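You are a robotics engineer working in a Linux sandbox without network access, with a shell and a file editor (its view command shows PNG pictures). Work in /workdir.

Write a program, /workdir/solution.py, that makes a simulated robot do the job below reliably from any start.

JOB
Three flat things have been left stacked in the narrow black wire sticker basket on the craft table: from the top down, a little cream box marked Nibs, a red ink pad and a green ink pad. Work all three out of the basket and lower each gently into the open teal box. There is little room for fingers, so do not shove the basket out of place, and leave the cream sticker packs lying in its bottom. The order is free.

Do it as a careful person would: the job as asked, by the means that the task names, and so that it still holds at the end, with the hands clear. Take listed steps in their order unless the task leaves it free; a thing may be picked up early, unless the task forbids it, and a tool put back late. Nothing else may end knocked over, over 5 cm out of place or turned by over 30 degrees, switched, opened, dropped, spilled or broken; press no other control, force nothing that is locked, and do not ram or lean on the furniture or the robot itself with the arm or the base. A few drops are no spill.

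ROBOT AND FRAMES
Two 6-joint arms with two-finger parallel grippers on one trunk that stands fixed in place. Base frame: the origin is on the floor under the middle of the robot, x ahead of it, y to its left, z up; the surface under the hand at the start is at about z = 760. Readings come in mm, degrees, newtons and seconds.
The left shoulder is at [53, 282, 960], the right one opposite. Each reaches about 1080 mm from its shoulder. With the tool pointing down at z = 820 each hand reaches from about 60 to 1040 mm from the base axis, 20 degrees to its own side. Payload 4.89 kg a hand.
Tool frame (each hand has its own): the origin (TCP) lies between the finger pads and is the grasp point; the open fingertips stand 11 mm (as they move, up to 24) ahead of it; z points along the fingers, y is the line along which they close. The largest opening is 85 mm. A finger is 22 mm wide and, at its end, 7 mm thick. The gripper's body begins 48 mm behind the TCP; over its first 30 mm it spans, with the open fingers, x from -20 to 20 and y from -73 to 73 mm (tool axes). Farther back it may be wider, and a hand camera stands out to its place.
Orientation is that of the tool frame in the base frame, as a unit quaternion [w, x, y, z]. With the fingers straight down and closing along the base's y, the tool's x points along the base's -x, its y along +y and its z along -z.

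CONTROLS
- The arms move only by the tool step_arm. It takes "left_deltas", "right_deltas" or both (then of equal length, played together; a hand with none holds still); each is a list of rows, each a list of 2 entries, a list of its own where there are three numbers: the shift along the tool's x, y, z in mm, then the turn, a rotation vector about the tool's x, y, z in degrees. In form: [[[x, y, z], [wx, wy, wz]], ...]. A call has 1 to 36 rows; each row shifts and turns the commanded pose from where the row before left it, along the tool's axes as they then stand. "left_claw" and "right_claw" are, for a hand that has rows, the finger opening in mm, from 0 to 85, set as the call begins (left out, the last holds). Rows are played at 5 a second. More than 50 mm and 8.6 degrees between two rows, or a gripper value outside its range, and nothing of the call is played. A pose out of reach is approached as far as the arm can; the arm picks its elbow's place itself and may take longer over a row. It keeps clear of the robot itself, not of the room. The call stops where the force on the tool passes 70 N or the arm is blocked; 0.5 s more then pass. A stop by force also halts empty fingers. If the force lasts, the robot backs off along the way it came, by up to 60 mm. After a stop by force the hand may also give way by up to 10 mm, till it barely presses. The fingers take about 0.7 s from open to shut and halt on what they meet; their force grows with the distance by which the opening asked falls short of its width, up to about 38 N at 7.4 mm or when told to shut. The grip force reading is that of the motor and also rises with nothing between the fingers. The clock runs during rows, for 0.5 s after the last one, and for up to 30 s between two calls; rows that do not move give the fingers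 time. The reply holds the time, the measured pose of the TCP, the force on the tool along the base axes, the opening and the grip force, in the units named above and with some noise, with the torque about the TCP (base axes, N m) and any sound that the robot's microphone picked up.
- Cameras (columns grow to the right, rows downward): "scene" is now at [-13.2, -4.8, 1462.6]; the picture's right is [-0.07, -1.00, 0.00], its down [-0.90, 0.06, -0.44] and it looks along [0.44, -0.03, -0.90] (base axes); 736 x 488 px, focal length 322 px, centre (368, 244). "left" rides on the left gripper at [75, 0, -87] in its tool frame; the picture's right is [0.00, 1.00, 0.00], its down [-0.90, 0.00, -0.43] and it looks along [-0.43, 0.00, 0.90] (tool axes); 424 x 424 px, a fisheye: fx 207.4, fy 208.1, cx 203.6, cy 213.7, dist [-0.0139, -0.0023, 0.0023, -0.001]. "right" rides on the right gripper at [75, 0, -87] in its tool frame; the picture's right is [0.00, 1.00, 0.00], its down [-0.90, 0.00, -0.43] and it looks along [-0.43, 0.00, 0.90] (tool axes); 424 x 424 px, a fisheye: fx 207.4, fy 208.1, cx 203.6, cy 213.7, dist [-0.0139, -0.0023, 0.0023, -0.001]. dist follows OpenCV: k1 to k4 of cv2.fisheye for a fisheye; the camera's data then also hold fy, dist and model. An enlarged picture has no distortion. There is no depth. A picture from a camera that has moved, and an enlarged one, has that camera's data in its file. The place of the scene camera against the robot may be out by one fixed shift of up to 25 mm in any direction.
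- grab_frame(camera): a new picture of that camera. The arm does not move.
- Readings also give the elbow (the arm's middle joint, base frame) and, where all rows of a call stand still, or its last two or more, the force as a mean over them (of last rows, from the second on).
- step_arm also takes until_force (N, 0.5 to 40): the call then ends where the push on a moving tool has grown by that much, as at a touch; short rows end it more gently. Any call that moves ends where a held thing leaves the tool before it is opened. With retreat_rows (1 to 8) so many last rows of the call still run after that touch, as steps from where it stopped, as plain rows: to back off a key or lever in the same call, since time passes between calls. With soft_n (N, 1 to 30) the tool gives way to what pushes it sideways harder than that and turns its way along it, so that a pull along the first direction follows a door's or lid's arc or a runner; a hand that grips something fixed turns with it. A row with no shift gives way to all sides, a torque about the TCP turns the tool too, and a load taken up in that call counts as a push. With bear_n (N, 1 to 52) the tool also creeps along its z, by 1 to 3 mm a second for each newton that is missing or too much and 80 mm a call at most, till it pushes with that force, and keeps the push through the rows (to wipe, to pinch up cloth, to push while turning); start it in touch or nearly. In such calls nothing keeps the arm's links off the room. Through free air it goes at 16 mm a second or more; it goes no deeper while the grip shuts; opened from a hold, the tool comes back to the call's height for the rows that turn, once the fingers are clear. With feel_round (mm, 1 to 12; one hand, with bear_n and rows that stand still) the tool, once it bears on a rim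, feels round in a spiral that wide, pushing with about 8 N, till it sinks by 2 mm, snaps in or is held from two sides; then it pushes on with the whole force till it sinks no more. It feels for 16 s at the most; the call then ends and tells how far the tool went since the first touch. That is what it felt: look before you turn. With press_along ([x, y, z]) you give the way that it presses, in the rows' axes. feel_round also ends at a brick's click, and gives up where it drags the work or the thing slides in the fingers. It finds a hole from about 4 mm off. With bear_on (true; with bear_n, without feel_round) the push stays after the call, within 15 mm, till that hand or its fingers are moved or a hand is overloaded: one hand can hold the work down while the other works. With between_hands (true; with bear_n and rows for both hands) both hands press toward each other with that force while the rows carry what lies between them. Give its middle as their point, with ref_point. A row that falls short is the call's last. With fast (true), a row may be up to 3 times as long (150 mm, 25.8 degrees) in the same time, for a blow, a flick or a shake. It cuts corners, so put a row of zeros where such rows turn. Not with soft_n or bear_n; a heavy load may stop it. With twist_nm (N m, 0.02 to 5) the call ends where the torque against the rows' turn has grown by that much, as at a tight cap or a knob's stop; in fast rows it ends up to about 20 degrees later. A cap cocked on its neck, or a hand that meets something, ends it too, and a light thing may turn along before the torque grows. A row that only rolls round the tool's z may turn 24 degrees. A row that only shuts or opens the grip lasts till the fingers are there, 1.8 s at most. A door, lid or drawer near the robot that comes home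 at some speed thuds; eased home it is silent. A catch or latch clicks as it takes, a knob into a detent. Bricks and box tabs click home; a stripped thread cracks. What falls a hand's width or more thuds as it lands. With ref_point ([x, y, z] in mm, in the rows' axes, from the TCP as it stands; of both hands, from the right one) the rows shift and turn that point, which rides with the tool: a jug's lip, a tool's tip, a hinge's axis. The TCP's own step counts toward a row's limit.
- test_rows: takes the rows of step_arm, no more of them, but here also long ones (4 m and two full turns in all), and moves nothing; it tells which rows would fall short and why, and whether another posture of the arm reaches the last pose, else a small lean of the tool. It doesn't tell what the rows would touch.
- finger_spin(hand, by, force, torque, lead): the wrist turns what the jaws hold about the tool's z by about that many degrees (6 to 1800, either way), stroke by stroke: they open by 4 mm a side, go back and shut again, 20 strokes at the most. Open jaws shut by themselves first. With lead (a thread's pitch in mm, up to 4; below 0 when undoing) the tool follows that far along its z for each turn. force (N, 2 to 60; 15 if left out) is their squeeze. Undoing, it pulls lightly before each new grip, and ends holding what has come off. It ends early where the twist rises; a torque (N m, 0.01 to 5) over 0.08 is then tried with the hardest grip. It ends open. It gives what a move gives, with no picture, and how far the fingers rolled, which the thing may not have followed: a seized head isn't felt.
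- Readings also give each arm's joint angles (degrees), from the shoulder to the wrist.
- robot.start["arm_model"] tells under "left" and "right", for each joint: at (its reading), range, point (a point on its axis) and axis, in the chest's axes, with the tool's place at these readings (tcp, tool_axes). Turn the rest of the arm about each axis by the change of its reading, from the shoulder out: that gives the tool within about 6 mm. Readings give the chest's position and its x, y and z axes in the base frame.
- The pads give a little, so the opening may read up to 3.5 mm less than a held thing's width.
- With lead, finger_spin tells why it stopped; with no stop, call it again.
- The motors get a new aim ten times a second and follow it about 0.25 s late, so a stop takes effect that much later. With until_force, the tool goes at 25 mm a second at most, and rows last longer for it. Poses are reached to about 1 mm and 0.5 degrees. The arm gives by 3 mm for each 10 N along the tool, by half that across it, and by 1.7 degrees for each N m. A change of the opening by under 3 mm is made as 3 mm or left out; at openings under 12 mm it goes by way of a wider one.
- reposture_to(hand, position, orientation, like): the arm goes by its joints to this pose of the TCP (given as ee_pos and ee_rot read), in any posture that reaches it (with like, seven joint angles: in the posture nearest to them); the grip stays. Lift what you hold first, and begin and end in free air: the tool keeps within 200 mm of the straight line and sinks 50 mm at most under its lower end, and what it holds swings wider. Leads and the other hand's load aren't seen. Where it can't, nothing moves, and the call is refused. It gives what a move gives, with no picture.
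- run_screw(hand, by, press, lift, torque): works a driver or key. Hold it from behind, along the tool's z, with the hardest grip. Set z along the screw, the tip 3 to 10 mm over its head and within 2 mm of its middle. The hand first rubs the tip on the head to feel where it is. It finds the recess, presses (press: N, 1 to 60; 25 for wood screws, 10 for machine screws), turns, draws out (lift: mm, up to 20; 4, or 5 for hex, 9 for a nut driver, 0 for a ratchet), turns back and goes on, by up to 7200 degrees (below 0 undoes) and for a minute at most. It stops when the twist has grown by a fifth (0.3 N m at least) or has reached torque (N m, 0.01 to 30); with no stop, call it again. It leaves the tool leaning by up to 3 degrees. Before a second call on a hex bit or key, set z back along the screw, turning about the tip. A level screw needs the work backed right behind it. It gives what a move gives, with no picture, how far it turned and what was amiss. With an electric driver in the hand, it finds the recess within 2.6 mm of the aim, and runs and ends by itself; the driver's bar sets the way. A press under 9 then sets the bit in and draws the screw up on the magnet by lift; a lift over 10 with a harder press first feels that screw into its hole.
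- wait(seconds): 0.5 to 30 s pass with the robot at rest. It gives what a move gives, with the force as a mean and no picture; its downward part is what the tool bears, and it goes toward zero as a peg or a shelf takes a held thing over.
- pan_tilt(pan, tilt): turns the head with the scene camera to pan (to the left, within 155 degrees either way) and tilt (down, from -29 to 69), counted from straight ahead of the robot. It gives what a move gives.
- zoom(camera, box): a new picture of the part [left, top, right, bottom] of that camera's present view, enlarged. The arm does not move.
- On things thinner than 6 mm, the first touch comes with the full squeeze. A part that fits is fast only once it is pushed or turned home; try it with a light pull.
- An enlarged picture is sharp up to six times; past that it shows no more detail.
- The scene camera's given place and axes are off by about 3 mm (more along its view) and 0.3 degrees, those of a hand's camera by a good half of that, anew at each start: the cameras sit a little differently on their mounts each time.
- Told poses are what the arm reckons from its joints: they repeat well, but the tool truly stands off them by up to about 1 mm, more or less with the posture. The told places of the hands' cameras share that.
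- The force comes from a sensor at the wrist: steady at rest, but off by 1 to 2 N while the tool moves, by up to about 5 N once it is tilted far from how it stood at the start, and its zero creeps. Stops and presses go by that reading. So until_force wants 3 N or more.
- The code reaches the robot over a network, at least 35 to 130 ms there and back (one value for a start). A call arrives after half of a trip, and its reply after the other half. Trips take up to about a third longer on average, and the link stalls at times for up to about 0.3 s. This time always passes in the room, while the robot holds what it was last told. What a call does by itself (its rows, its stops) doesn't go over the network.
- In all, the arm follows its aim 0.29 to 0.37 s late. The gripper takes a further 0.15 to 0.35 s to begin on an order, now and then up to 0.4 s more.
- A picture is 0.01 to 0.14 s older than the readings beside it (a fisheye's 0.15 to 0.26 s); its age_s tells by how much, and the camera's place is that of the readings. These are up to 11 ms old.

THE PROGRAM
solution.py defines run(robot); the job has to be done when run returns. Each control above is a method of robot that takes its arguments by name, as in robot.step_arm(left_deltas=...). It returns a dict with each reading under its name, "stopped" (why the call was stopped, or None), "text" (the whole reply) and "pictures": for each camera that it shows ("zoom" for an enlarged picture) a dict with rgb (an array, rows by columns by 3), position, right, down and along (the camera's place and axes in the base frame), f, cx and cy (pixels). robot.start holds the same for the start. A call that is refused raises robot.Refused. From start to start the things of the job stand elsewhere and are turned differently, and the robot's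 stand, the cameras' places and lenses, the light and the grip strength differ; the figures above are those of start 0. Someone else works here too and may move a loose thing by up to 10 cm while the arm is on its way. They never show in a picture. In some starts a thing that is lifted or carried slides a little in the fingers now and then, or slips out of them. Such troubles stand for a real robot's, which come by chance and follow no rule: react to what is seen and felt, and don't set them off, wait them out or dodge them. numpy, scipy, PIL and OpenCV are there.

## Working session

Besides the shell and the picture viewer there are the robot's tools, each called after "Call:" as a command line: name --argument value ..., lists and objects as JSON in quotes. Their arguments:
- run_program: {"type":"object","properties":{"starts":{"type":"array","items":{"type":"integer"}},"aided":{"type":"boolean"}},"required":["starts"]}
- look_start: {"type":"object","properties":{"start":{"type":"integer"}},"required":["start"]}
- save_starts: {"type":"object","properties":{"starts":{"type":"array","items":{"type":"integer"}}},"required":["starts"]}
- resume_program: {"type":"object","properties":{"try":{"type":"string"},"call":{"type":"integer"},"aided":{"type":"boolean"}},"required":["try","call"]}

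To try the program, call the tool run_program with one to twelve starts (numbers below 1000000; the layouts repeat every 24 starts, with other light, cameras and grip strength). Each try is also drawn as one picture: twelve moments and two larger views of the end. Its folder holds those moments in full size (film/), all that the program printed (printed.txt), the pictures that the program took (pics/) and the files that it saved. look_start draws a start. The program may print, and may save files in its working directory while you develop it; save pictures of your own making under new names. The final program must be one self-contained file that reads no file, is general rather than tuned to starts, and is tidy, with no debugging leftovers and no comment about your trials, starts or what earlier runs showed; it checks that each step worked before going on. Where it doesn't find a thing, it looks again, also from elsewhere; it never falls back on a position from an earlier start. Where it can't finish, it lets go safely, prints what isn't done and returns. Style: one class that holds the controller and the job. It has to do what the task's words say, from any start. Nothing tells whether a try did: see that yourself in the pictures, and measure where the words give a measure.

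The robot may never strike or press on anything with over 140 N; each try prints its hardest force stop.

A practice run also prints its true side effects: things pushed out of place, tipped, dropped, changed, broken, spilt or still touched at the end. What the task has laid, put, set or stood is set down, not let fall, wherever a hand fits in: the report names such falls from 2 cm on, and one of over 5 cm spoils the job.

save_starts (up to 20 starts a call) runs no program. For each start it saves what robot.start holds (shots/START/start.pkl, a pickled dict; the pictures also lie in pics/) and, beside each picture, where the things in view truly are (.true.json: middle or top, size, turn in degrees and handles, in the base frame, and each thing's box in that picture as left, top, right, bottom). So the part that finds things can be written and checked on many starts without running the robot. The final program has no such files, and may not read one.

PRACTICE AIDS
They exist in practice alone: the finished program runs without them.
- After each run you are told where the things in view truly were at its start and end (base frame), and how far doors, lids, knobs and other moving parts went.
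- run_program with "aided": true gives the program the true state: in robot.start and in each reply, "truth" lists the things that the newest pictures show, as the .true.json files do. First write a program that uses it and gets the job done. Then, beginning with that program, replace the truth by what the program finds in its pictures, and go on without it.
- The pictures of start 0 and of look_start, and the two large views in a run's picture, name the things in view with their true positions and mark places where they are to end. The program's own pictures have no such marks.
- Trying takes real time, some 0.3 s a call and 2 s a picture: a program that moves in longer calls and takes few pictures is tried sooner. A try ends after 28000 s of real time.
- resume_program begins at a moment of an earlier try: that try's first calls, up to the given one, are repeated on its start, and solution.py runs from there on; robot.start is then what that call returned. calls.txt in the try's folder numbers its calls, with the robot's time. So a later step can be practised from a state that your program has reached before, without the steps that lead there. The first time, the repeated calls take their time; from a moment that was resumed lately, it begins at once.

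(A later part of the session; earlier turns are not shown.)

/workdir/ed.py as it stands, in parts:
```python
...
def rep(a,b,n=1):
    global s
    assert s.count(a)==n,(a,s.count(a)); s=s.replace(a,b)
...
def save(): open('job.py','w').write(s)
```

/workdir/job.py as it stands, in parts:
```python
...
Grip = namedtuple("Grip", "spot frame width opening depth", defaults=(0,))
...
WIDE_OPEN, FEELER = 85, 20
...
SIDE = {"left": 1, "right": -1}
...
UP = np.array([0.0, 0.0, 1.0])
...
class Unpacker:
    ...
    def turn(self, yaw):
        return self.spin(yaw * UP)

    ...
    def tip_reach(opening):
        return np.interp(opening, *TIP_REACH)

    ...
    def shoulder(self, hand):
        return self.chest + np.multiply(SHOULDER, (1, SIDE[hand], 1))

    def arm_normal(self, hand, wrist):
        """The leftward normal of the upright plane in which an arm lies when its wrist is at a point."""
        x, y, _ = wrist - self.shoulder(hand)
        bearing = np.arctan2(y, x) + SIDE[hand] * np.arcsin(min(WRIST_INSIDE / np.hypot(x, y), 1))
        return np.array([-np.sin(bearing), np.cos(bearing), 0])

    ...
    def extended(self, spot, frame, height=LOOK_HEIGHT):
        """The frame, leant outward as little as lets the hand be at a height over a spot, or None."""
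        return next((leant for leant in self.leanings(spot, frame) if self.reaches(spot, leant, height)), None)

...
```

```bash
cd /workdir && sed -n 330,660p job.py
```

```text
        middle, spread, least = HUE[name]
        return (np.abs((hue - middle + 180) % 360 - 180) < spread) & (saturation > least) & (saturation * value > 9)

    def evidence(self, pic, name, blur):
        """A picture's likeness to a thing, smoothed over so many pixels."""
        if name not in pic:
            pic[name] = self.likeness(pic["rgb"].astype(np.float32), name).astype(np.float32)
        if (name, blur) not in pic:
            pic[name, blur] = cv2.GaussianBlur(pic[name], (0, 0), blur)
        return pic[name, blur]

    @staticmethod
    def pixel_size(pic, point):
        return np.linalg.norm(pic["position"] - point) / pic["f"]

    @staticmethod
    def corners(name, level):
        """The corners of the basket's or the box's wall in its own frame, from rim (level 0) to foot (level 1)."""
        half, (inset, taper) = np.array(SIZE[name]) / 2, WALL[name]
        plan = np.array([(1, 1), (-1, 1), (-1, -1), (1, -1), (1, 1)]) * (half[:2] - inset - taper * level)
        return np.c_[plan, np.full(5, half[2] * (1 - 2 * level))]

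    def lines(self, name, block, eye):
        """The ends of the basket's wires, or of the edges round a solid's coloured faces, in its own frame.

        Of the Nibs box standing on edge, only the face that is lit from above looks cream.
        """
        if name == BASKET:
            rings = np.array([self.corners(name, level) for level in (0, 1, 0.5)])
            return np.array([ring[side:side + 2] for ring in rings for side in range(4)]
                            + [upright for side, cells in enumerate(BASKET_CELLS * 2)
                               for upright in np.linspace(rings[:2, side], rings[:2, side + 1], cells, endpoint=False)])
        half, edges = block.size / 2 - (PAD_ROUNDING if name in (RED, GREEN) else 0), []
        facing = block.axes[2] / 0.4 if name == NIBS and self.tilt(block.axes) > ON_EDGE else eye / half
        for (k, i, j), a, b in product(((0, 1, 2), (1, 0, 2), (2, 0, 1)), (-1, 1), (-1, 1)):
            if (a * facing[i] > 1) != (b * facing[j] > 1):
                edges.append(np.zeros((2, 3)))
                edges[-1][:, [k, i, j]] = (-1, a, b), (1, a, b)
        return np.array(edges) * half

    def probe(self, name, block, eye, gap):
        """Points in the block's own frame, weighted by whether evidence is to be expected there or not."""
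        if name == PRINT:
            ink = np.array([[" .+#".index(c) for c in row] for row in LABEL], np.float32)
            ink = cv2.GaussianBlur(ink, (0, 0), gap / 4)
            cells = 2.0 * np.indices(ink.shape).reshape(2, -1).T - np.array(ink.shape) + 1
            return np.c_[cells, np.full(len(cells), block.size[2] / 2)], ink.ravel() - ink.mean()
        eye = block.axes.T @ (eye - block.centre)
        starts, ends = self.lines(name, block, eye).transpose(1, 0, 2)
        normals = np.cross(ends - starts, starts - eye)
        lengths = np.linalg.norm(normals, axis=1)
        sides = np.sign(np.sum(normals * (starts - (starts + ends).mean(0) / 2), axis=1))
        outward = normals * (gap * sides / lengths)[:, None]
        points = starts + np.linspace(0.06, 0.94, 40)[:, None, None] * (ends - starts)
        offsets, signs = ((0, -2, 2), (1, -0.5, -0.5)) if name == BASKET else ((-1, 1), (1, -1))
        weights = np.outer(signs, np.tile(lengths, 40)) / lengths.sum() / 40
        return np.array([points + offset * outward for offset in offsets]).reshape(-1, 3), weights.ravel()

    def scorer(self, pics, name, block, pixels):
        """A function that tells how well the pictures agree with a pose close to the block's."""
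        views = [(pic, self.evidence(pic, name, pixels / 2),
                  *self.probe(name, block, pic["position"], pixels * self.pixel_size(pic, block.centre)))
                 for pic in pics]

        def score(pose):
            total = 0
            for pic, image, points, weights in views:
                found = self.sample(pic, image, points @ pose.axes.T + pose.centre)[0]
                norm = np.linalg.norm(found - found.mean()) * np.linalg.norm(weights) + 1e-6 if name == PRINT else 1
                total += found @ weights / norm
            return total / len(views)
        return score

    def fit(self, pics, name, block, free="xyzw", scales=None):
        """Fit a pose to pictures, coarse to fine; x, y, z are shifts and u, v, w turns. Returns score and pose."""
        def moved(start, values):
            change = np.zeros(6)
            change[["xyzuvw".index(c) for c in free]] = values
            return Block(start.centre + change[:3], self.spin(change[3:]) @ start.axes, start.size)

        for pixels in scales or ((2.5, 1.5) if name in (PRINT, BASKET) else (5, 3, 1.5)):
            score = self.scorer(pics, name, block, pixels)
            simplex = np.vstack([np.zeros(len(free)), pixels * np.eye(len(free))])
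            best = minimize(lambda values: -score(moved(block, values)), simplex[0], method="Nelder-Mead",
                            options={"initial_simplex": simplex, "xatol": 0.1 * pixels, "fatol": 1e-3})
            block = moved(block, best.x)
        return score(block), block

    def level_guesses(self, pic, name, around, reach, tops, tipped=(0, 0, 0)):
        """The likeliest level poses of a thing near a spot, with its top at one of the given heights."""
        model = Block(np.zeros(3), self.spin(tipped), np.array(SIZE[name], float))
        cell, gap, yaws = {PRINT: (2, 4, range(0, 360, 10)), BOX: (4, 8, range(0, 90, 6)),
                           BASKET: (2.5, 2.5, range(0, 180, 3))}.get(name, (2.5, 5, range(0, 180, 9)))
        margin = int((np.hypot(*model.size[:2]) / 2 + 2 * gap) / cell) + 2
        span = int(reach / cell) + margin
        grid = (np.moveaxis(np.indices((2 * span + 1,) * 2), 0, -1) - span) * cell + np.asarray(around)[:2]
        points, weights = self.probe(name, model, 1e6 * UP, gap)
        points = points @ model.axes.T
        uppermost = points[:, 2] > points[:, 2].max() - 1
        points, weights = points[uppermost], weights[uppermost]
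        blur = gap / (4 if name == PRINT else 2) / self.pixel_size(pic, self.at(around, np.mean(tops)))
        image = self.evidence(pic, name, blur)
        plans = [self.sample(pic, image, np.dstack([grid, np.full(grid.shape[:2], top)])) for top in tops]
        peaks = []
        for yaw in yaws:
            stencil, area = np.zeros((2, 2 * margin + 1, 2 * margin + 1), np.float32)
            cells = tuple(np.rint((points @ self.turn(yaw).T)[:, :2] / cell).astype(int).T + margin)
            np.add.at(stencil, cells, weights)
            np.add.at(area, cells, 1 / len(weights))
            for top, plan in zip(tops, plans):
                scores = cv2.matchTemplate(plan, stencil, cv2.TM_CCORR)
                if name == PRINT:
                    mean, square = (cv2.matchTemplate(p, area, cv2.TM_CCORR) for p in (plan, plan * plan))
                    scores /= np.sqrt(np.abs(square - mean * mean) + 1e-3)
                for _ in range(8 if name == BASKET else 3):
                    _, score, _, (col, row) = cv2.minMaxLoc(scores)
                    cv2.circle(scores, (col, row), 5, -1, -1)
                    peaks.append((score, self.at(grid[row + margin, col + margin], top - self.top(model)), yaw))
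        chosen = []
        for _, centre, yaw in sorted(peaks, key=SCORE, reverse=True):
            if len(chosen) < 30 and all(np.linalg.norm((centre - other.centre)[:2]) > 10 for other in chosen):
                chosen.append(Block(centre, self.turn(yaw) @ model.axes, model.size))
        return self.shortlist([pic], name, chosen, 2.5 if name in (PRINT, BASKET) else 5)

    def shortlist(self, pics, name, blocks, pixels):
        return sorted(blocks, key=lambda block: -self.scorer(pics, name, block, pixels)(block))[:5]

    def tumbled_guesses(self, pics, name, around, reach):
        """The likeliest poses at any slant, tried where the pictures agree on a patch of the thing's colour."""
        steps = np.arange(-reach, reach, 6.0)
        grid = np.stack(np.meshgrid(steps + around[0], steps + around[1], np.arange(5, 110, 6) + self.table), -1)
        grid = grid.reshape(len(steps), -1, 3)
        votes = sum(np.sqrt(self.sample(pic, self.evidence(pic, name, 12), grid)) for pic in pics)
        attitudes = [self.turn(towards) @ self.spin((0, tilt, 0)) @ self.turn(yaw) for tilt, towards, yaw
                     in product((20, 45, 70, 90), range(0, 360, 20), (0, 45, 90, 135))]
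        guesses = []
        for _ in range(3):
            seed = grid[np.unravel_index(votes.argmax(), votes.shape)]
            votes[np.linalg.norm((grid - seed)[..., :2], axis=2) < 30] = 0
            blocks = [Block(seed, axes, np.array(SIZE[name], float)) for axes in attitudes]
            guesses += self.shortlist(pics, name, blocks, 8)
        return guesses

    def plausible(self, cue, block):
        """Whether a thing could have come to lie there: not sunk, nor afloat, nor far off, nor among the stickers."""
        near = np.allclose(self.confine(block.centre, 130, 130, 130), block.centre)
        among_stickers = (cue == NIBS and block.centre[2] < self.table + STICKER_PILE
                          and self.beyond(self.seen[BASKET], block.centre).max() < 0)
        return near and not among_stickers and -14 < self.bottom(block) - self.table < SIZE[BOX][2] + 10

    def find_thing(self, pics, name, around, reach):
        """The pose of one of the three things as several pictures show it and the cue that told it, or Nones."""
        tops = self.table + np.arange(15, 100, 14)
        for cue in (PRINT, NIBS) if name == NIBS else (name,):
            guesses = [self.fit(pics[:1], cue, guess)[1] for tipped in (ON_ANY_SIDE if cue == NIBS else ON_ANY_SIDE[:1])
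                       for guess in self.level_guesses(pics[0], cue, around, reach, tops, tipped)]
            level = max((self.fit(pics, cue, guess) for guess in guesses), key=SCORE)
            fits = [level, self.fit(pics, cue, level[1], "xyzuvw")]
            if cue != PRINT and fits[1][0] < 0.7:
                rough = [self.fit(pics, cue, guess, "xyzuvw", (8, 5))
                         for guess in self.tumbled_guesses(pics, cue, around, reach)]
                fits += [self.fit(pics, cue, block, "xyzuvw") for _, block in sorted(rough, key=SCORE)[-4:]]
            score, block = max((fit for fit in fits if self.plausible(cue, fit[1])), key=SCORE, default=(0, None))
            if score > ENOUGH[cue]:
                if self.tilt(block.axes) < 6:
                    block = block._replace(axes=self.spin(self.slant(block.axes)) @ block.axes)
                    block = self.fit(pics, cue, block, scales=(1.5,))[1]
                return block, cue
        return None, None

    def find_holder(self, pic, name, around, reach, free="xyw"):
        """The pose of the basket or the box as one picture shows it, or None."""
        tops = self.table + SIZE[name][2] + np.array((-6, 0, 6) if "z" in free else (0,))
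        fits = [self.fit([pic], name, guess, free) for guess in self.level_guesses(pic, name, around, reach, tops)]
        if name == BASKET and name not in self.seen:
            fits = [fit for fit in fits if self.shows_pads(pic, fit[1])]
        score, block = max(fits, key=SCORE, default=(0, None))
        return block if score > ENOUGH[name] * (HALF_HIDDEN if self.grip else 1) else None

    def shows_pads(self, pic, basket):
        points = self.fill(Block(basket.centre + 15 * UP, basket.axes, np.array([100, 60, 0])))
        return sum(self.sample(pic, self.evidence(pic, name, 0.5), points).mean() for name in (RED, GREEN)) > 0.1

    # ----------------------------------------------------------------- looking

    def look(self, spot, height=LOOK_HEIGHT, frame=None):
        self.hover(spot, height, self.bench if frame is None else frame)
        return self.picture()

    def views(self, spot, height):
        """Pictures of a spot from three sides; the hand stays about the basket and the box, where the air is free."""
        return [self.look(self.confine(spot + self.bench @ offset, 120, 50, 60), height)
                for offset in ((50, 0, 0), (0, -60, 0), (0, 60, 0))]

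    def overviews(self):
        """Pictures of the table: by the head, then by the hand from high up, then by the turned head."""
        self.rise(TRAVEL_HEIGHT)
        yield dict(self.robot.grab_frame(camera="scene")["pictures"]["scene"])
        for x, y in ((450, 250), (450, 0), (650, 150)):
            yield self.look(self.at((x, y * SIDE[self.hand]), 0), TRAVEL_HEIGHT + 100)
        for pan, tilt in ((25, 55), (-25, 55), (0, 40)):
            self.state = self.robot.pan_tilt(pan=pan, tilt=tilt)
            yield dict(self.robot.grab_frame(camera="scene")["pictures"]["scene"])

    def survey(self, *names):
        """Find the basket or the box from afar and confirm each from above."""
        missing = list(names)
        for overview in self.overviews():
            for name in tuple(missing):
                block = self.find_holder(overview, name, (600, 0), 550)
                if block is not None:
                    block = self.find_holder(self.look(block.centre, TRAVEL_HEIGHT), name, block.centre, 150)
                if block is not None:
                    self.note_holder(name, block)
                    missing.remove(name)
            if not missing:
                return
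        raise RuntimeError(f"the {missing[0]} is not to be seen")

    def take_position(self):
        """Work with the arm that reaches the box over the basket, where nothing tall stands.

        The bench frame has its x along the basket, away from that arm.
        """
        basket, box = self.seen[BASKET], self.seen[BOX]
        hand = min(SIDE, key=lambda hand: abs((basket.centre - self.shoulder(hand)) @ self.arm_normal(hand, box.centre)))
        away = np.sign(basket.axes[:, 0] @ (basket.centre - self.shoulder(hand) / 2))
        self.bench = self.turn(self.heading(away * basket.axes[:, 0]))
        if hand != self.hand:
            self.change_hands(hand)
            self.hover(basket.centre, TRAVEL_HEIGHT, np.eye(3))

    def calibrate(self):
        """Measure the hand camera's sideways mounting error: it changes sign when the hand is turned round."""
        for _ in range(3):
            centre = self.seen[BASKET].centre
            pics = [self.look(centre + (0, 40 * side, 0), frame=self.turn(90 * side)) for side in (1, -1)]
            first, second = (self.find_holder(pic, BASKET, centre, 120, "xyzw") for pic in pics)
            if first and second and np.linalg.norm(first.centre - second.centre) < 16:
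                middle = (first.centre + second.centre) / 2
                self.camera_shift += self.reading()[1].T @ self.at(middle - second.centre, 0)
                self.seen[BASKET] = second._replace(centre=middle)
                self.set_table(self.bottom(self.seen[BASKET]))
                return
            self.survey(BASKET)

    def note_holder(self, name, block):
        """Take down where the basket or the box stands; what is packed has moved with the box."""
        for thing in self.packed if name == BOX else ():
            shift = self.at(block.centre - self.seen[BOX].centre, 0)
            self.seen[thing] = self.seen[thing]._replace(centre=self.seen[thing].centre + shift)
        self.seen[name] = self.standing(block)

    def update(self, pic, name):
        """Bring the pose of the basket or the box up to date. Returns whether the picture shows it."""
        block = self.find_holder(pic, name, self.seen[name].centre, 130)
        if block is not None:
            self.note_holder(name, block)
        return block is not None

    def locate(self, name, spot):
        """Look for a thing at a spot, then all about the basket and the box. Returns the cue that showed it."""
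        self.seen.pop(name, None)
        basket, box = self.seen[BASKET].centre, self.seen[BOX].centre
        for place, height in ((spot, LOOK_HEIGHT), ((basket + box) / 2, LOOK_HEIGHT + 40), (basket, LOOK_HEIGHT + 40),
                              (box, LOOK_HEIGHT + 40), ((basket + box) / 2, TRAVEL_HEIGHT)):
            pics = self.views(place, height)
            block, cue = self.find_thing(pics, name, place, 0.8 * (height - TABLE))
            if block is not None and (height > LOOK_HEIGHT or np.linalg.norm((block.centre - place)[:2]) > 30):
                pics = self.views(block.centre, LOOK_HEIGHT)
                block, cue = self.find_thing(pics, name, block.centre, 60)
            if block is not None:
                for holder in WALL:
                    if np.linalg.norm(self.seen[holder].centre - block.centre) < 200:
                        self.update(pics[0], holder)
                self.seen[name] = block
                return cue
        return None

    # ---------------------------------------------------------------- planning

    def walls(self):
        """Points on the walls of the basket and the box."""
        points = []
        for name, level in product(WALL, np.linspace(0, 1, 6)):
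            corners = self.corners(name, level) @ self.seen[name].axes.T + self.seen[name].centre
            points.append(np.linspace(corners[:-1], corners[1:], 40).reshape(-1, 3))
        return np.vstack(points)

    def others(self, name):
        """Points in the other things, as they were last seen."""
        return np.vstack([np.zeros((0, 3))] + [self.fill(self.seen[other]) for other in THINGS
                                               if other != name and other in self.seen])

    def clearance(self, points, grip):
        """The least room between points and a hand that has come in along its own axis."""
        x, y, height = ((points - grip.spot) @ grip.frame).T
        rise = height + self.tip_reach(grip.opening)
        knuckles = np.interp(rise, (48, 88), (0, max(35 - grip.opening / 2, 0)))
        span = grip.opening / 2 + np.interp(rise, *THICKNESS) + knuckles
        fingers = np.maximum.reduce([np.abs(x) - np.interp(rise, *BREADTH), np.abs(y) - span, -rise])
        camera = np.maximum.reduce([np.abs(x + 60) - 45, np.abs(y) - 30, 69 - height])
        return np.minimum(fingers, camera).min(initial=np.inf) - 1.5

    def grips(self, name):
        """Ways to take a thing between two opposite faces, each with a cost for how awkward and insecure it is.

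        Where only a leaning hand reaches the box, the thing is to be taken at that angle, or toward its near end.
        """
        block, box = self.seen[name], self.seen[BOX].centre
        ground = self.bottom(block) - (0 if name == GREEN or not self.inside(name, BASKET) else 1.2)
        face = block.axes[:, 2] * np.copysign(1, block.axes[2, 2])
        reaching = self.extended(box, np.eye(3))
        needed = MOST_LEAN if reaching is None else self.tilt(reaching)
        pitches = {*range(-30, 31, 15), min(round(needed), 30)}
        for across, side, pitch in product(np.flatnonzero(block.size < WIDE_OPEN - 8), (-1, 1), pitches):
            width, jaws = block.size[across], side * block.axes[:, across]
            if abs(jaws[2]) > np.sin(np.radians(MOST_LEAN)):
                continue
            ahead = np.cross(jaws, UP) / np.linalg.norm(jaws[:2])
            frame = np.c_[ahead, jaws, np.cross(ahead, jaws)] @ self.spin((0, pitch, 0))
            yaw, lean = self.heading(ahead @ self.bench), self.tilt(frame)
            if lean > MOST_LEAN or frame[:, 2] @ self.bench[:, 0] > 0.3 or not self.reaches(block.centre, frame):
                continue
            askew = self.tilt(frame.T @ block.axes)
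            tipped = np.degrees(np.arccos(0.999 * face @ frame[:, 0])) - 90
            slides = [np.linspace(-0.3, 0.3, 7) * length if k != across and length > 20 else (0,)
                      for k, length in enumerate(block.size)]
            for slide, wish in product(product(*slides), (16, 9, 4)):
                point = block.centre + block.axes @ slide
                depth = min(wish, (point[2] - ground - np.abs(frame[2, :2]) @ (11, width / 2)) / frame[2, 2])
```

```bash
cd /workdir && sed -n 660,960p job.py; cat B.sh; cat dev.py; cat ed.py; cat L.sh G.sh
```

```text
                depth = min(wish, (point[2] - ground - np.abs(frame[2, :2]) @ (11, width / 2)) / frame[2, 2])
                spot = point + (self.tip_reach(width) - depth) * frame[:, 2]
                lacking = needed and max(needed - tipped - (point - block.centre) @ ahead / REACH_PER_DEGREE, 0)
                if depth > 2.5 and ((self.fill(block) - spot) @ frame[:, 2]).max() < 40:
                    cost = (np.linalg.norm((point - block.centre)[:2]) / 20 + abs(yaw) / 120 + lean / 40 + askew / 25
                            + lacking / 2 - min(depth, 10) - 0.5 * (across == 1))
                    yield cost, Grip(spot, frame, width, width, depth)

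    def plan_grip(self, name, shift=0):
        """The merit of the best grip that leaves the fingers room, and that grip or None, were the thing shifted so."""
        walls, others = np.vstack([self.walls(), *self.bumps]) - shift, self.others(name)
        walls = walls[np.linalg.norm((walls - self.seen[name].centre)[:, :2], axis=1) < 200]
        best, choice = HOPELESS, None
        for (cost, grip), spare in product(sorted(self.grips(name), key=SCORE), (10, 7, 4)):
            if 4 - cost > best:
                grip = grip._replace(opening=grip.width + spare)
                room = min(self.clearance(walls, grip), spare / 2, 4)
                if room > 0.5 and room - cost > best:
                    merit = room - cost - 10 * (self.clearance(others, grip) < 1)
                    best, choice = (merit, grip) if merit > best else (best, choice)
        return best, choice

    def plan_shift(self, name, holder):
        """The shift off one of a holder's walls that best gives the fingers room, or else the longest to its middle."""
        block, home = self.seen[name], self.seen[holder]
        options = []
        for axis, place in product((0, 1), range(-30, 31, 10)):
            way = home.axes[:, axis]
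            length = (home.centre - block.centre) @ way + place
            merit, grip = self.plan_grip(name, length * way)
            if grip and self.beyond(home, self.fill(block) + length * way)[:, axis].max() < -4:
                options.append((merit - abs(place) / 40 - abs(length) / 50, length * way))
            elif not place:
                options.append((HOPELESS + abs(length) / 50, length * way))
        return max(options, key=SCORE)[1]

    def carried(self, name, spot, frame):
        """The held thing's pose when the hand has this pose."""
        block, turn = self.seen[name], frame @ self.grip.frame.T
        return Block(spot + turn @ (block.centre - self.grip.spot), turn @ block.axes, block.size)

    def plan_rest(self, name):
        """The hand's pose that lays the held thing in the box, level and well borne, with room for the fingers.

        The thing is to travel end first: if it slips out on the way, it can then be taken by the same two faces.
        """
        box, walls, others = self.seen[BOX], self.walls(), self.others(name)
        walls = walls[self.beyond(box, walls)[:, :2].max(1) < 5]
        slant = self.slant(self.grip.frame.T @ self.seen[name].axes)
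        askew, course = np.linalg.norm(slant), self.turn(self.heading(box.centre - self.seen[BASKET].centre))
        leans = {min(lean, askew) for lean in range(-36 if askew > ON_EDGE else 0, MOST_LEAN, 12)}
        roll = self.posture(self.grip.spot, self.grip.frame)[1]
        options = []
        for lean, yaw, shift in product(leans, range(-180, 180, 15), product(range(-40, 41, 20), repeat=2)):
            centre = self.at(box.centre + box.axes @ (*shift, 0), 0)
            frame = course @ self.turn(yaw) @ self.spin(slant * lean / (askew + 1e-9))
            frame = self.extended(centre - self.carried(name, np.zeros(3), frame).centre, frame)
            if (frame is None or not self.reaches(self.grip.spot, frame)
                    or frame[:, 2] @ self.bench[:, 0] > 0.1 or frame[:, 2] @ course[:, 0] > 0.2):
                continue
            spot = centre - self.carried(name, np.zeros(3), frame).centre
            thing = self.carried(name, spot, frame)
            body = self.fill(thing)
            if self.beyond(box, body)[:, :2].max() > -9:
                continue
            body = np.vstack([centre, body[::6]])
            below = np.linalg.norm(body[:, None, :2] - others[:, :2], axis=2) < 7
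            ground = np.where(below, others[:, 2], 0).max(1, initial=self.bottom(box) + BOX_FLOOR)
            rest = Grip(spot + (ground - body[:, 2]).max() * UP, frame, self.grip.width, self.grip.width + 9)
            tilt, overhang = self.tilt(thing.axes), ground.max() - (ground[0] + ground.mean()) / 2
            cramp = max(3 - self.clearance(walls, rest), -1.5 - self.clearance(others, rest), 0)
            off_course, turning = abs((yaw + 90) % 180 - 90), abs(self.posture(rest.spot, frame)[1] - roll)
            cost = (overhang + (tilt + min(tilt, 10)) / 4 + 10 * (tilt > ON_EDGE) + 3 * cramp + np.hypot(*shift) / 10
                    + off_course / 15 + turning / 200)
            options.append((cost, rest))
        if not options:
            raise RuntimeError("the box is out of reach")
        return min(options, key=SCORE)[1]

    # ---------------------------------------------------------------- handling

    def touch(self, name):
        """Bring the nearly shut fingers down on a thing's middle. Returns the height at which they met it."""
        block, walls = self.seen[name], self.walls()
        frames = (self.extended(block.centre, self.bench @ self.turn(yaw)) for yaw in sorted(range(-150, 181, 30), key=abs))
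        feelers = [Grip(block.centre + np.abs(frame[2]) @ (11, FEELER / 2 + 7, self.tip_reach(FEELER)) * UP, frame, 0, FEELER)
                   for frame in frames if frame is not None]
        if not feelers:
            raise RuntimeError("it is out of reach")
        feeler = max(feelers, key=lambda feeler: min(self.clearance(walls, feeler), 5))
        frame, reach = feeler.frame, feeler.spot[2] - block.centre[2]
        self.rise(LOOK_HEIGHT)
        self.move(self.at(block.centre, LOOK_HEIGHT), frame, FEELER)
        self.move(self.at(block.centre, self.skyline() + reach + 12))
        if not self.creep(block.centre + (reach - 2) * UP, force=3, step=3):
            raise RuntimeError("the fingers felt nothing where it was seen")
        return self.reading()[0][2] - reach

    def feel_height(self, name):
        """Correct a level thing's height by touch, so that it, and it alone, can be gripped deeply."""
        block = self.seen[name]
        error = self.touch(name) - self.top(block)
        self.seen[name] = block._replace(centre=block.centre + error * UP)
        return error

    def nudge(self, name):
        """Press lightly on a thing and draw it a little away from the nearest wall."""
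        block, walls = self.seen[name], self.walls()
        gaps = np.linalg.norm(np.maximum(self.beyond(block, walls), 0), axis=1)
        away = self.at(block.centre - walls[gaps < gaps.min() + 8].mean(0), 0)
        self.touch(name)
        position, frame = self.pose()
        self.play([(position, frame, 1)] * 4 + [(position + 14 * away / np.linalg.norm(away), frame, 2)], bear_n=8)
        self.aim = None

    def draw(self, name, holder):
        """Draw a thing off a holder's wall with one fingertip, while the other finger keeps that wall in place."""
        block, walls, shift = self.seen[name], self.walls(), self.plan_shift(name, holder)
        length = np.linalg.norm(shift)
        inward = shift / length
        side = np.copysign(1, inward[1])
        frame = self.spin(np.cross(UP, inward) * DRAWING_LEAN[holder]) @ self.turn(self.heading(side * inward) - 90)

        def pressing(point, opening):
            return Grip(point - frame @ (0, side * (opening / 2 + 7), -self.tip_reach(opening)), frame, 0, opening)

        face = block.axes[:, np.argmax(np.abs(block.axes[2]))]
        uphill = inward - UP * (inward @ face) / face[2]
        height, extent = (np.min(block.size / 2 / (np.abs(way @ block.axes) + 1e-9)) for way in (UP, uphill))
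        starts = (pressing(block.centre + height * UP + along * uphill, opening)
                  for along, opening in product(np.arange(10 - extent, extent, 6), range(70, 12, -2)))
        start = next((start for start in starts if self.clearance(walls, start) > 2), None)
        if start is None:
            raise RuntimeError("there is no room for the fingers")
        self.approach(start)
        if not self.creep(start.spot - 12 * frame[:, 2], force=4) or self.reading()[0][2] > start.spot[2] + 8:
            raise RuntimeError("the fingers did not feel it where it was seen")
        point = self.reading()[0] - pressing(np.zeros(3), start.opening).spot - 1.5 * UP
        for distance in np.linspace(0, length, int(length / 8) + 2):
            opening = min(start.opening + distance / frame[2, 2], WIDE_OPEN)
            if self.play([(pressing(point + distance * inward, opening).spot, frame, 10)], claw=opening):
                break
        self.play([(self.pose()[0] + 30 * frame[:, 2], frame, 15)])

    def loosen(self, name):
        """Make room for the fingers about a thing."""
        holder = next((holder for holder in WALL if self.inside(name, holder)), None)
        self.bumps.clear()
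        if holder:
            self.draw(name, holder)
        else:
            self.nudge(name)

    def approach(self, grip):
        """Bring the hand over everything into line with a grip."""
        height = self.skyline() + 30 + self.tip_reach(grip.opening) + abs(grip.frame[2, 1]) * grip.opening / 2
        self.rise(height)
        self.move(self.in_line(grip.spot, grip.frame, height), grip.frame)
        self.set_opening(grip.opening)

    def pick(self, name, cue, grip):
        """Take hold of a thing, after a last look at whether it is still there."""
        self.approach(grip)
        score, now = self.fit([self.picture()], cue, self.seen[name], "xyw")
        if score < HALF_HIDDEN * ENOUGH[cue] or np.linalg.norm(now.centre - self.seen[name].centre) > 8:
            raise RuntimeError("it is no longer where it was")
        if self.creep(grip.spot, force=5) and np.linalg.norm(self.reading()[0] - grip.spot) > max(grip.depth / 3, 2.5):
            tips = np.array([[0, side * (grip.opening / 2 + 4), 2 - self.tip_reach(grip.opening)] for side in (-1, 1)])
            self.bumps.append(self.reading()[0] + tips @ grip.frame.T)
            raise RuntimeError("a finger met something on the way down")
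        self.grip = grip._replace(spot=self.reading()[0])
        self.set_opening(0)
        if not self.holding():
            self.set_opening(grip.opening)
            raise RuntimeError("the fingers did not close on it")
        self.bumps.clear()

    def convey(self, stops):
        """Move with a thing in the fingers."""
        halted = self.play(stops)
        if halted or not self.holding():
            raise RuntimeError("the hand met something" if halted and self.holding() else "it slipped from the fingers")

    def carry(self, name):
        """Lift the held thing just over the rims, take it across and lower it until it rests in the box."""
        rest = self.plan_rest(name)
        hang = max(grip.spot[2] - self.bottom(self.carried(name, grip.spot, grip.frame)) for grip in (self.grip, rest))
        height = self.skyline(without=name) + max(hang, self.tip_reach(rest.width)) + 16
        lifted = self.at(self.grip.spot, height)
        stops = [(lifted, self.grip.frame, 20), (lifted, rest.frame, 20)]
        for _ in range(4):
            before = self.seen[BOX].centre
            self.convey(stops + [(self.at(rest.spot, height), rest.frame, 45)])
            if not self.update(self.picture(), BOX):
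                self.put_back()
                self.survey(BOX)
                raise RuntimeError("the box is not where it was")
            if np.linalg.norm(self.seen[BOX].centre - before) < 5:
                break
            rest, stops = self.plan_rest(name), []
        self.convey([(rest.spot + 28 * UP, rest.frame, 30)])
        if not self.lower(rest.spot):
            raise RuntimeError("it did not come to rest" if self.holding() else "it slipped from the fingers")
        self.grip = None
        self.set_opening(rest.opening)

    def lower(self, spot):
        """Lower the held thing; a touch that comes early has to be felt twice. Returns whether it is borne."""
        heights = [np.inf, self.pose()[0][2]]
        while heights[-1] > spot[2] + 6 and heights[-2] - heights[-1] > 3:
            if not self.creep(spot - 45 * UP, force=3.5) or not self.holding():
                return False
            heights.append(self.reading()[0][2])
        return True

    def put_back(self):
        """Return whatever is still in the fingers to where it was taken, and get the hand clear."""
        if self.grip and self.holding():
            self.rise(LOOK_HEIGHT)
            self.move(self.at(self.grip.spot, LOOK_HEIGHT), self.grip.frame)
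            self.lower(self.grip.spot)
            self.set_opening(self.grip.opening)
        self.grip = None
        self.rise(LOOK_HEIGHT)

    # ----------------------------------------------------------------- the job

    def covered(self, name):
        """Whether another thing that has yet to be packed lies on this one."""
        block = self.seen[name]
        loose = [self.seen[other] for other in THINGS if other in self.seen and other not in self.packed]
        above = [other for other in loose if other.centre[2] > block.centre[2] + 8]
        return any(self.beyond(block, self.fill(other))[:, :2].max(1).min() < -5 for other in above)

    def transfer(self, name, insist):
        """Get one thing into the box, starting afresh from what is seen whenever a step fails.

        A thing that has slipped into the box is taken up again and laid down, if the fingers find room.
        """
        spot, laid = self.seen.get(name, self.seen[BASKET]).centre, False
        for attempts_left in range(8, -1, -1):
            try:
                cue = self.locate(name, spot)
                if cue is None or not attempts_left or self.covered(name):
                    break
                tilt = self.tilt(self.seen[name].axes)
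                if laid and tilt < ON_EDGE and self.inside(name, BOX):
                    break
                laid = False
                error = self.feel_height(name) if tilt < 1 else 0
                _, grip = self.plan_grip(name)
                if grip is not None:
                    self.pick(name, cue, grip)
                    if cue == PRINT:
                        self.camera_shift += error * UP
                        self.set_table(self.table + error)
                    self.carry(name)
                    laid = True
                elif insist or self.inside(name, BOX):
                    self.loosen(name)
                else:
                    break
            except RuntimeError as trouble:
                print(f"{name}: {trouble}; looking again")
                self.put_back()
            spot = self.pose()[0]
        if name in self.seen and self.inside(name, BOX):
            self.packed.append(name)

    def run(self):
        try:
            self.change_hands("left")
            self.survey(BOX, BASKET)
            self.take_position()
            self.calibrate()
            for attempt, name in product(range(4), THINGS):
                if name not in self.packed:
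                    self.transfer(name, insist=attempt > 0)
            self.rise(LOOK_HEIGHT + 80)
        except (RuntimeError, self.robot.Refused) as trouble:
            print(f"Stopping: {trouble}")
            with suppress(RuntimeError, self.robot.Refused):
                self.put_back()
        missing = [name for name in THINGS if name not in self.packed]
        print("Not in the teal box: " + ", ".join(missing) if missing else "All three things lie in the teal box.")


def run(robot):
    Unpacker(robot).run()
#!/bin/bash
# build: B.sh INJECT [chance] [packed]
cat job.py dev.py | sed "s/^INJECT = 0/INJECT = $1/; s/^CHANCE = .*/CHANCE = (${2:-1,1,1})/; s/^PACKED = 0/PACKED = ${3:-0}/" > solution.py; python -c "import solution"


# ---- development logging
import pickle, time as _time
INJECT = 0
PACKED = 0
TN={NIBS:'tin of nibs',RED:'red ink pad',GREEN:'green ink pad',BOX:'open gift box',BASKET:'wire basket'}
class Spy:
    def __init__(s, robot):
        s.r = robot; s.start = robot.start; s.Refused = robot.Refused; s.lines = []; s.pics = []; s.T = {}; s.t = 0; s.carry = []; s.dz = 0; s.note(robot.start)
        s.rng = np.random.default_rng(sum(int(p['rgb'].sum()) for k, p in robot.start['pictures'].items() if k == 'scene') + INJECT); s.dropped = {}; s.finds = []; s.rep = robot.start; s.h = 'left'
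    def note(s, rep):
        s.now = {t['name']: t for t in rep.get('truth') or []}
        s.T.update(s.now)
    def truth(s, name):
        t = s.T.get(TN.get(name, TN[NIBS]))
        return f"T{[int(c) for c in t['centre']]} y{t['yaw']:.0f} t{t['tilt']}" + ('' if t['name'] in s.now else '?') if t else ''
    def shove(s, f, a):
        s.dropped[s.name] = s.dropped.get(s.name, 0) + 1
        w = min(s.rep[s.h + '_opening'] + 3.2, 85); Z = [[0, 0, 0], [0, 0, 0]]
        sh = [s.rng.uniform(-30, 30), s.rng.choice([s.rng.uniform(8, 22), s.rng.uniform(-30, -18)]), 0]; yaw = s.rng.uniform(-8, 8)
        up = {NIBS: 10, RED: 27, GREEN: 41}[s.name]
        f(left_deltas=[[[0, 0, -up], [0, 0, 0]], [sh, [0, 0, 0]], [[0, 0, 0], [0, 0, yaw]]])
        f(left_deltas=[Z] * 3, left_claw=w)
        f(left_deltas=[[[0, 0, -30], [0, 0, 0]]] * 2)
        rep = dict(f(left_deltas=[Z] * 3, left_claw=0)); rep['stopped'] = 'injected'
        s.carry.append(f"SHOVE{np.round(sh[:2])}")
        return rep
    def inject(s, f, a):
        if INJECT >= 100: return s.shove(f, a)
        rows = a[s.h + '_deltas']; s.dropped[s.name] = s.dropped.get(s.name, 0) + 1
        far = [i for i, r in enumerate(rows) if np.linalg.norm(r[0]) > 21]
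        k = s.rng.choice(far[:-1]) if far[:-1] and s.rng.random() < 0.85 else s.rng.integers(1, len(rows) - 1)
        u = s.rng.random(); row = np.array(rows[k])
        rep = f(left_deltas=rows[:k] + [(row * u).tolist()])
        if rep['stopped']: return rep
        p = np.round(rep[s.h + '_ee_pos']); w = min(rep[s.h + '_opening'] + 4, 85)
        f(left_deltas=[(row * s.rng.uniform(0, .5)).tolist()] * 2 + [[[0, 0, 0], [0, 0, 0]]], left_claw=w)
        f(left_deltas=[[[0, 0, -30], [0, 0, 0]]] * 2)
        rep = dict(f(left_deltas=[[[0, 0, 0], [0, 0, 0]]] * 3, left_claw=0)); rep['stopped'] = 'injected'
        s.carry.append(f"INJ@{p[:2]}")
        return rep
    def __getattr__(s, k):
        g = getattr(s.r, k)
        def f(**a): return g(**{x.replace('left_', s.h + '_'): y for x, y in a.items()})
        def call(**a):
            if k == 'step_arm': s.h = 'left' if 'left_deltas' in a else 'right'
            if INJECT and k == 'step_arm' and s.__dict__.get('lifting') and len(a[s.h + '_deltas']) > 5 and s.dropped.get(s.name, 0) < CHANCE[THINGS.index(s.name)]: rep = s.inject(f, a)
            else: rep = f(**a)
            s.lifting = a.get(s.h + '_claw') == 0 or k == 'wait' and s.__dict__.get('lifting')
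            s.note(rep)
            if 'left_ee_pos' in rep:
                s.t = rep['time_s']; s.rep = rep
                o = {x.replace('right_', 'R'): (len(y) if x.endswith('deltas') else y) for x, y in a.items()}
                snd = [l for l in rep['text'].split('\n') if 'thud' in l or 'sound' in l]
                rel = ''
                if s.now:
                    p = np.array(rep[s.h + '_ee_pos']); t = s.now.get(TN.get(s.__dict__.get('name')))
                    if t and np.linalg.norm(np.array(t['centre']) - p) < 50 and rep[s.h + '_grip_force'] > 5:
                        dz = t['centre'][2] - p[2]; rel = f" rel{np.round(np.array(t['centre']) - p, 1)} tilt{t['tilt']}"
                        if a.get(s.h + '_claw') == 0: s.carry.append(f"| {t['name'][0]}"); s.dz = dz
                        elif s.dz - dz > 1.8: s.carry.append(f"slide{s.dz - dz:.0f}@{p[2]:.0f}"); s.dz = dz
                if 'left the tool' in (rep['stopped'] or ''): s.carry.append(f"LEFT@{np.round(rep[s.h + '_ee_pos'])}")
                snd = ('THUD' if snd else '') + rel
                s.lines.append(f"{s.t:6.1f} {k} {o} -> {rep[s.h + '_ee_pos']} F{rep[s.h + '_wrist_force']} o{rep[s.h + '_opening']} g{rep[s.h + '_grip_force']} j{rep[s.h + '_joint angles'][3]:.0f},{rep[s.h + '_joint angles'][6]:.0f} {(rep['stopped'] or '')[:40]} {snd or ''}")
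            else:
                s.pics.append(dict(pic=list(rep['pictures'].values())[0], T=dict(s.T), now=list(s.now), t=s.t)); s.lines.append(f'   pic {len(s.pics)-1}')
            return rep
        return call
CHANCE = (1, 1, 1)
def show(x):
    if isinstance(x, Block): return f"B{x.centre.round(1)} y{Unpacker.heading(x.axes[:,0]):.1f} t{np.linalg.norm(Unpacker.slant(x.axes)):.0f} up{x.axes[2].round(2)}"
    if isinstance(x, Grip): return f"G{x.spot.round(1)} y{Unpacker.heading(x.frame[:,0]):.0f} z{x.frame[:,2].round(2)} w{x.width} o{x.opening}"
    if isinstance(x, (tuple, list)): return '(' + ' '.join(show(y) for y in x) + ')'
    if isinstance(x, dict): return 'pic'
    if isinstance(x, (np.ndarray, float, np.floating)): return str(np.round(x, 2))
    return str(x)
def logged(name):
    f = getattr(Unpacker, name)
    def g(self, *a, **k):
        depth = self.__dict__.setdefault('_stack', []); depth.append(name); t0 = _time.process_time()
        if name == 'pick': self.robot.name = a[0]
        try: r = f(self, *a, **k)
        finally: depth.pop()
        if name == 'fit' and depth and depth[-1].startswith('find'): self._best = r[0]; return r
        if name == 'plan_grip' and depth: return r
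        what = a[1] if name in ('fit', 'find_thing', 'find_holder') else a[0]; extra = ''
        if name.startswith('find'): extra = self.robot.truth(what)
        if name == 'find_thing':
            if r[0] is not None: extra = f"s{self.scorer(a[0], r[1], r[0], 1.5)(r[0]):.2f} " + extra
            self.robot.finds.append(dict(pics=[{q: v for q, v in p.items() if isinstance(q, str) and q not in SIZE} for p in a[0]], args=a[1:], table=self.table, seen={n: tuple(b) for n, b in self.seen.items()}, T=dict(self.robot.T), now=list(self.robot.now), got=r[0] and tuple(r[0])))
        self.robot.lines.append(f"   {name} {what} = {show(r)} {extra} [{_time.process_time()-t0:.2f}s]")
        return r
    setattr(Unpacker, name, g)
for _n in ('fit', 'find_thing', 'find_holder', 'plan_grip', 'plan_rest', 'touch', 'nudge', 'draw', 'plan_shift', 'pick'):
    logged(_n)
def run(robot):
    spy = Spy(robot); job = Unpacker(spy)
    if PACKED:
        cal = job.calibrate
        def calibrate():
            cal(); job.look(job.seen[BOX].centre)
            for k, n in enumerate(THINGS[:PACKED]):
                t = spy.T.get(TN[n]); job.packed.append(n)
                job.seen[n] = Block(np.array(t['centre'], float) if t else job.at(job.seen[BOX].centre, 772 + 15 * k), job.turn((t['yaw'] if t else 0) + 90 * (k == 0)), np.array(SIZE[n], float))
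        job.calibrate = calibrate
    try: job.run()
    finally:
        print('t', spy.t, *spy.carry)
        open('lines.txt', 'w').write('\n'.join(spy.lines)); pickle.dump(spy.pics, open('pics.pkl', 'wb')); pickle.dump(spy.finds, open('finds.pkl', 'wb'))
s=open('job.py').read()
def rep(a,b,n=1):
    global s
    assert s.count(a)==n,(a,s.count(a)); s=s.replace(a,b)
def between(a,b,new):
    global s
    i=s.index(a); j=s.index(b,i); s=s[:i]+new+s[j:]
def save(): open('job.py','w').write(s)
#!/bin/bash
sed -e "s/step_arm //; s/left_//g; s/'//g; s/ \[[0-9.]*s\]//; s/stopped in row/row/; s/(left hand)://" runs/$1/lines.txt | cut -c1-190
#!/bin/bash
# compact log of finds and plans
./F.sh $1 | grep "find_thing\|find_holder box\|plan_\|nudge\|held t\|inject\|claw: 0.0\|until_force" | sed -e 's/find_thing //; s/find_holder box = B.* T/box T/; s/ \[[0-9.]*s\]//; s/up\[/u[/; s/ red ink pad)\| green ink pad)\| Nibs box)/)/; s/{deltas: [0-9]*,* *//; s/until_force: /f/; s/ the force//; s/ = / /; s/plan_//' | cut -c1-${2:-130}
```

```bash
cd /workdir && python - <<'E'
exec(open('ed.py').read())
rep('''        hand = min(SIDE, key=lambda hand: abs((basket.centre - self.shoulder(hand)) @ self.arm_normal(hand, box.centre)))
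''','''        miss = {hand: abs((basket.centre - self.shoulder(hand)) @ self.arm_normal(hand, box.centre)) for hand in SIDE}
        hand = min(miss, key=miss.get)
''')
rep('''        frames = (self.extended(block.centre, self.bench @ self.turn(yaw)) for yaw in sorted(range(-150, 181, 30), key=abs))
        feelers = [Grip(block.centre + np.abs(frame[2]) @ (11, FEELER / 2 + 7, self.tip_reach(FEELER)) * UP, frame, 0, FEELER)
                   for frame in frames if frame is not None]
''','''        yaws, tip = sorted(range(-150, 181, 30), key=abs), (11, FEELER / 2 + 7, self.tip_reach(FEELER))
        frames = (self.extended(block.centre, self.bench @ self.turn(yaw)) for yaw in yaws)
        feelers = [Grip(block.centre + np.abs(frame[2]) @ tip * UP, frame, 0, FEELER)
                   for frame in frames if frame is not None]
''')
save()
E
awk 'length>120{print FILENAME": "FNR": "length}' job.py; python -m pyflakes job.py 2>&1 | head; python - <<'E'
import re
s=open('/workdir/job.py').read()
for n in set(re.findall(r'def (\w+)',s))|set(re.findall(r'\b([A-Z][A-Z_]+)\b',s)):
    if len(re.findall(r'\b'+n+r'\b',s))<2: print('unused',n)
E
cp job.py job_v6.py; ./B.sh 0 0,0,0 0
```

```text
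python3.13: No module named pyflakes
unused INTER_LINEAR
unused __init__
unused MORPH_CLOSE
```

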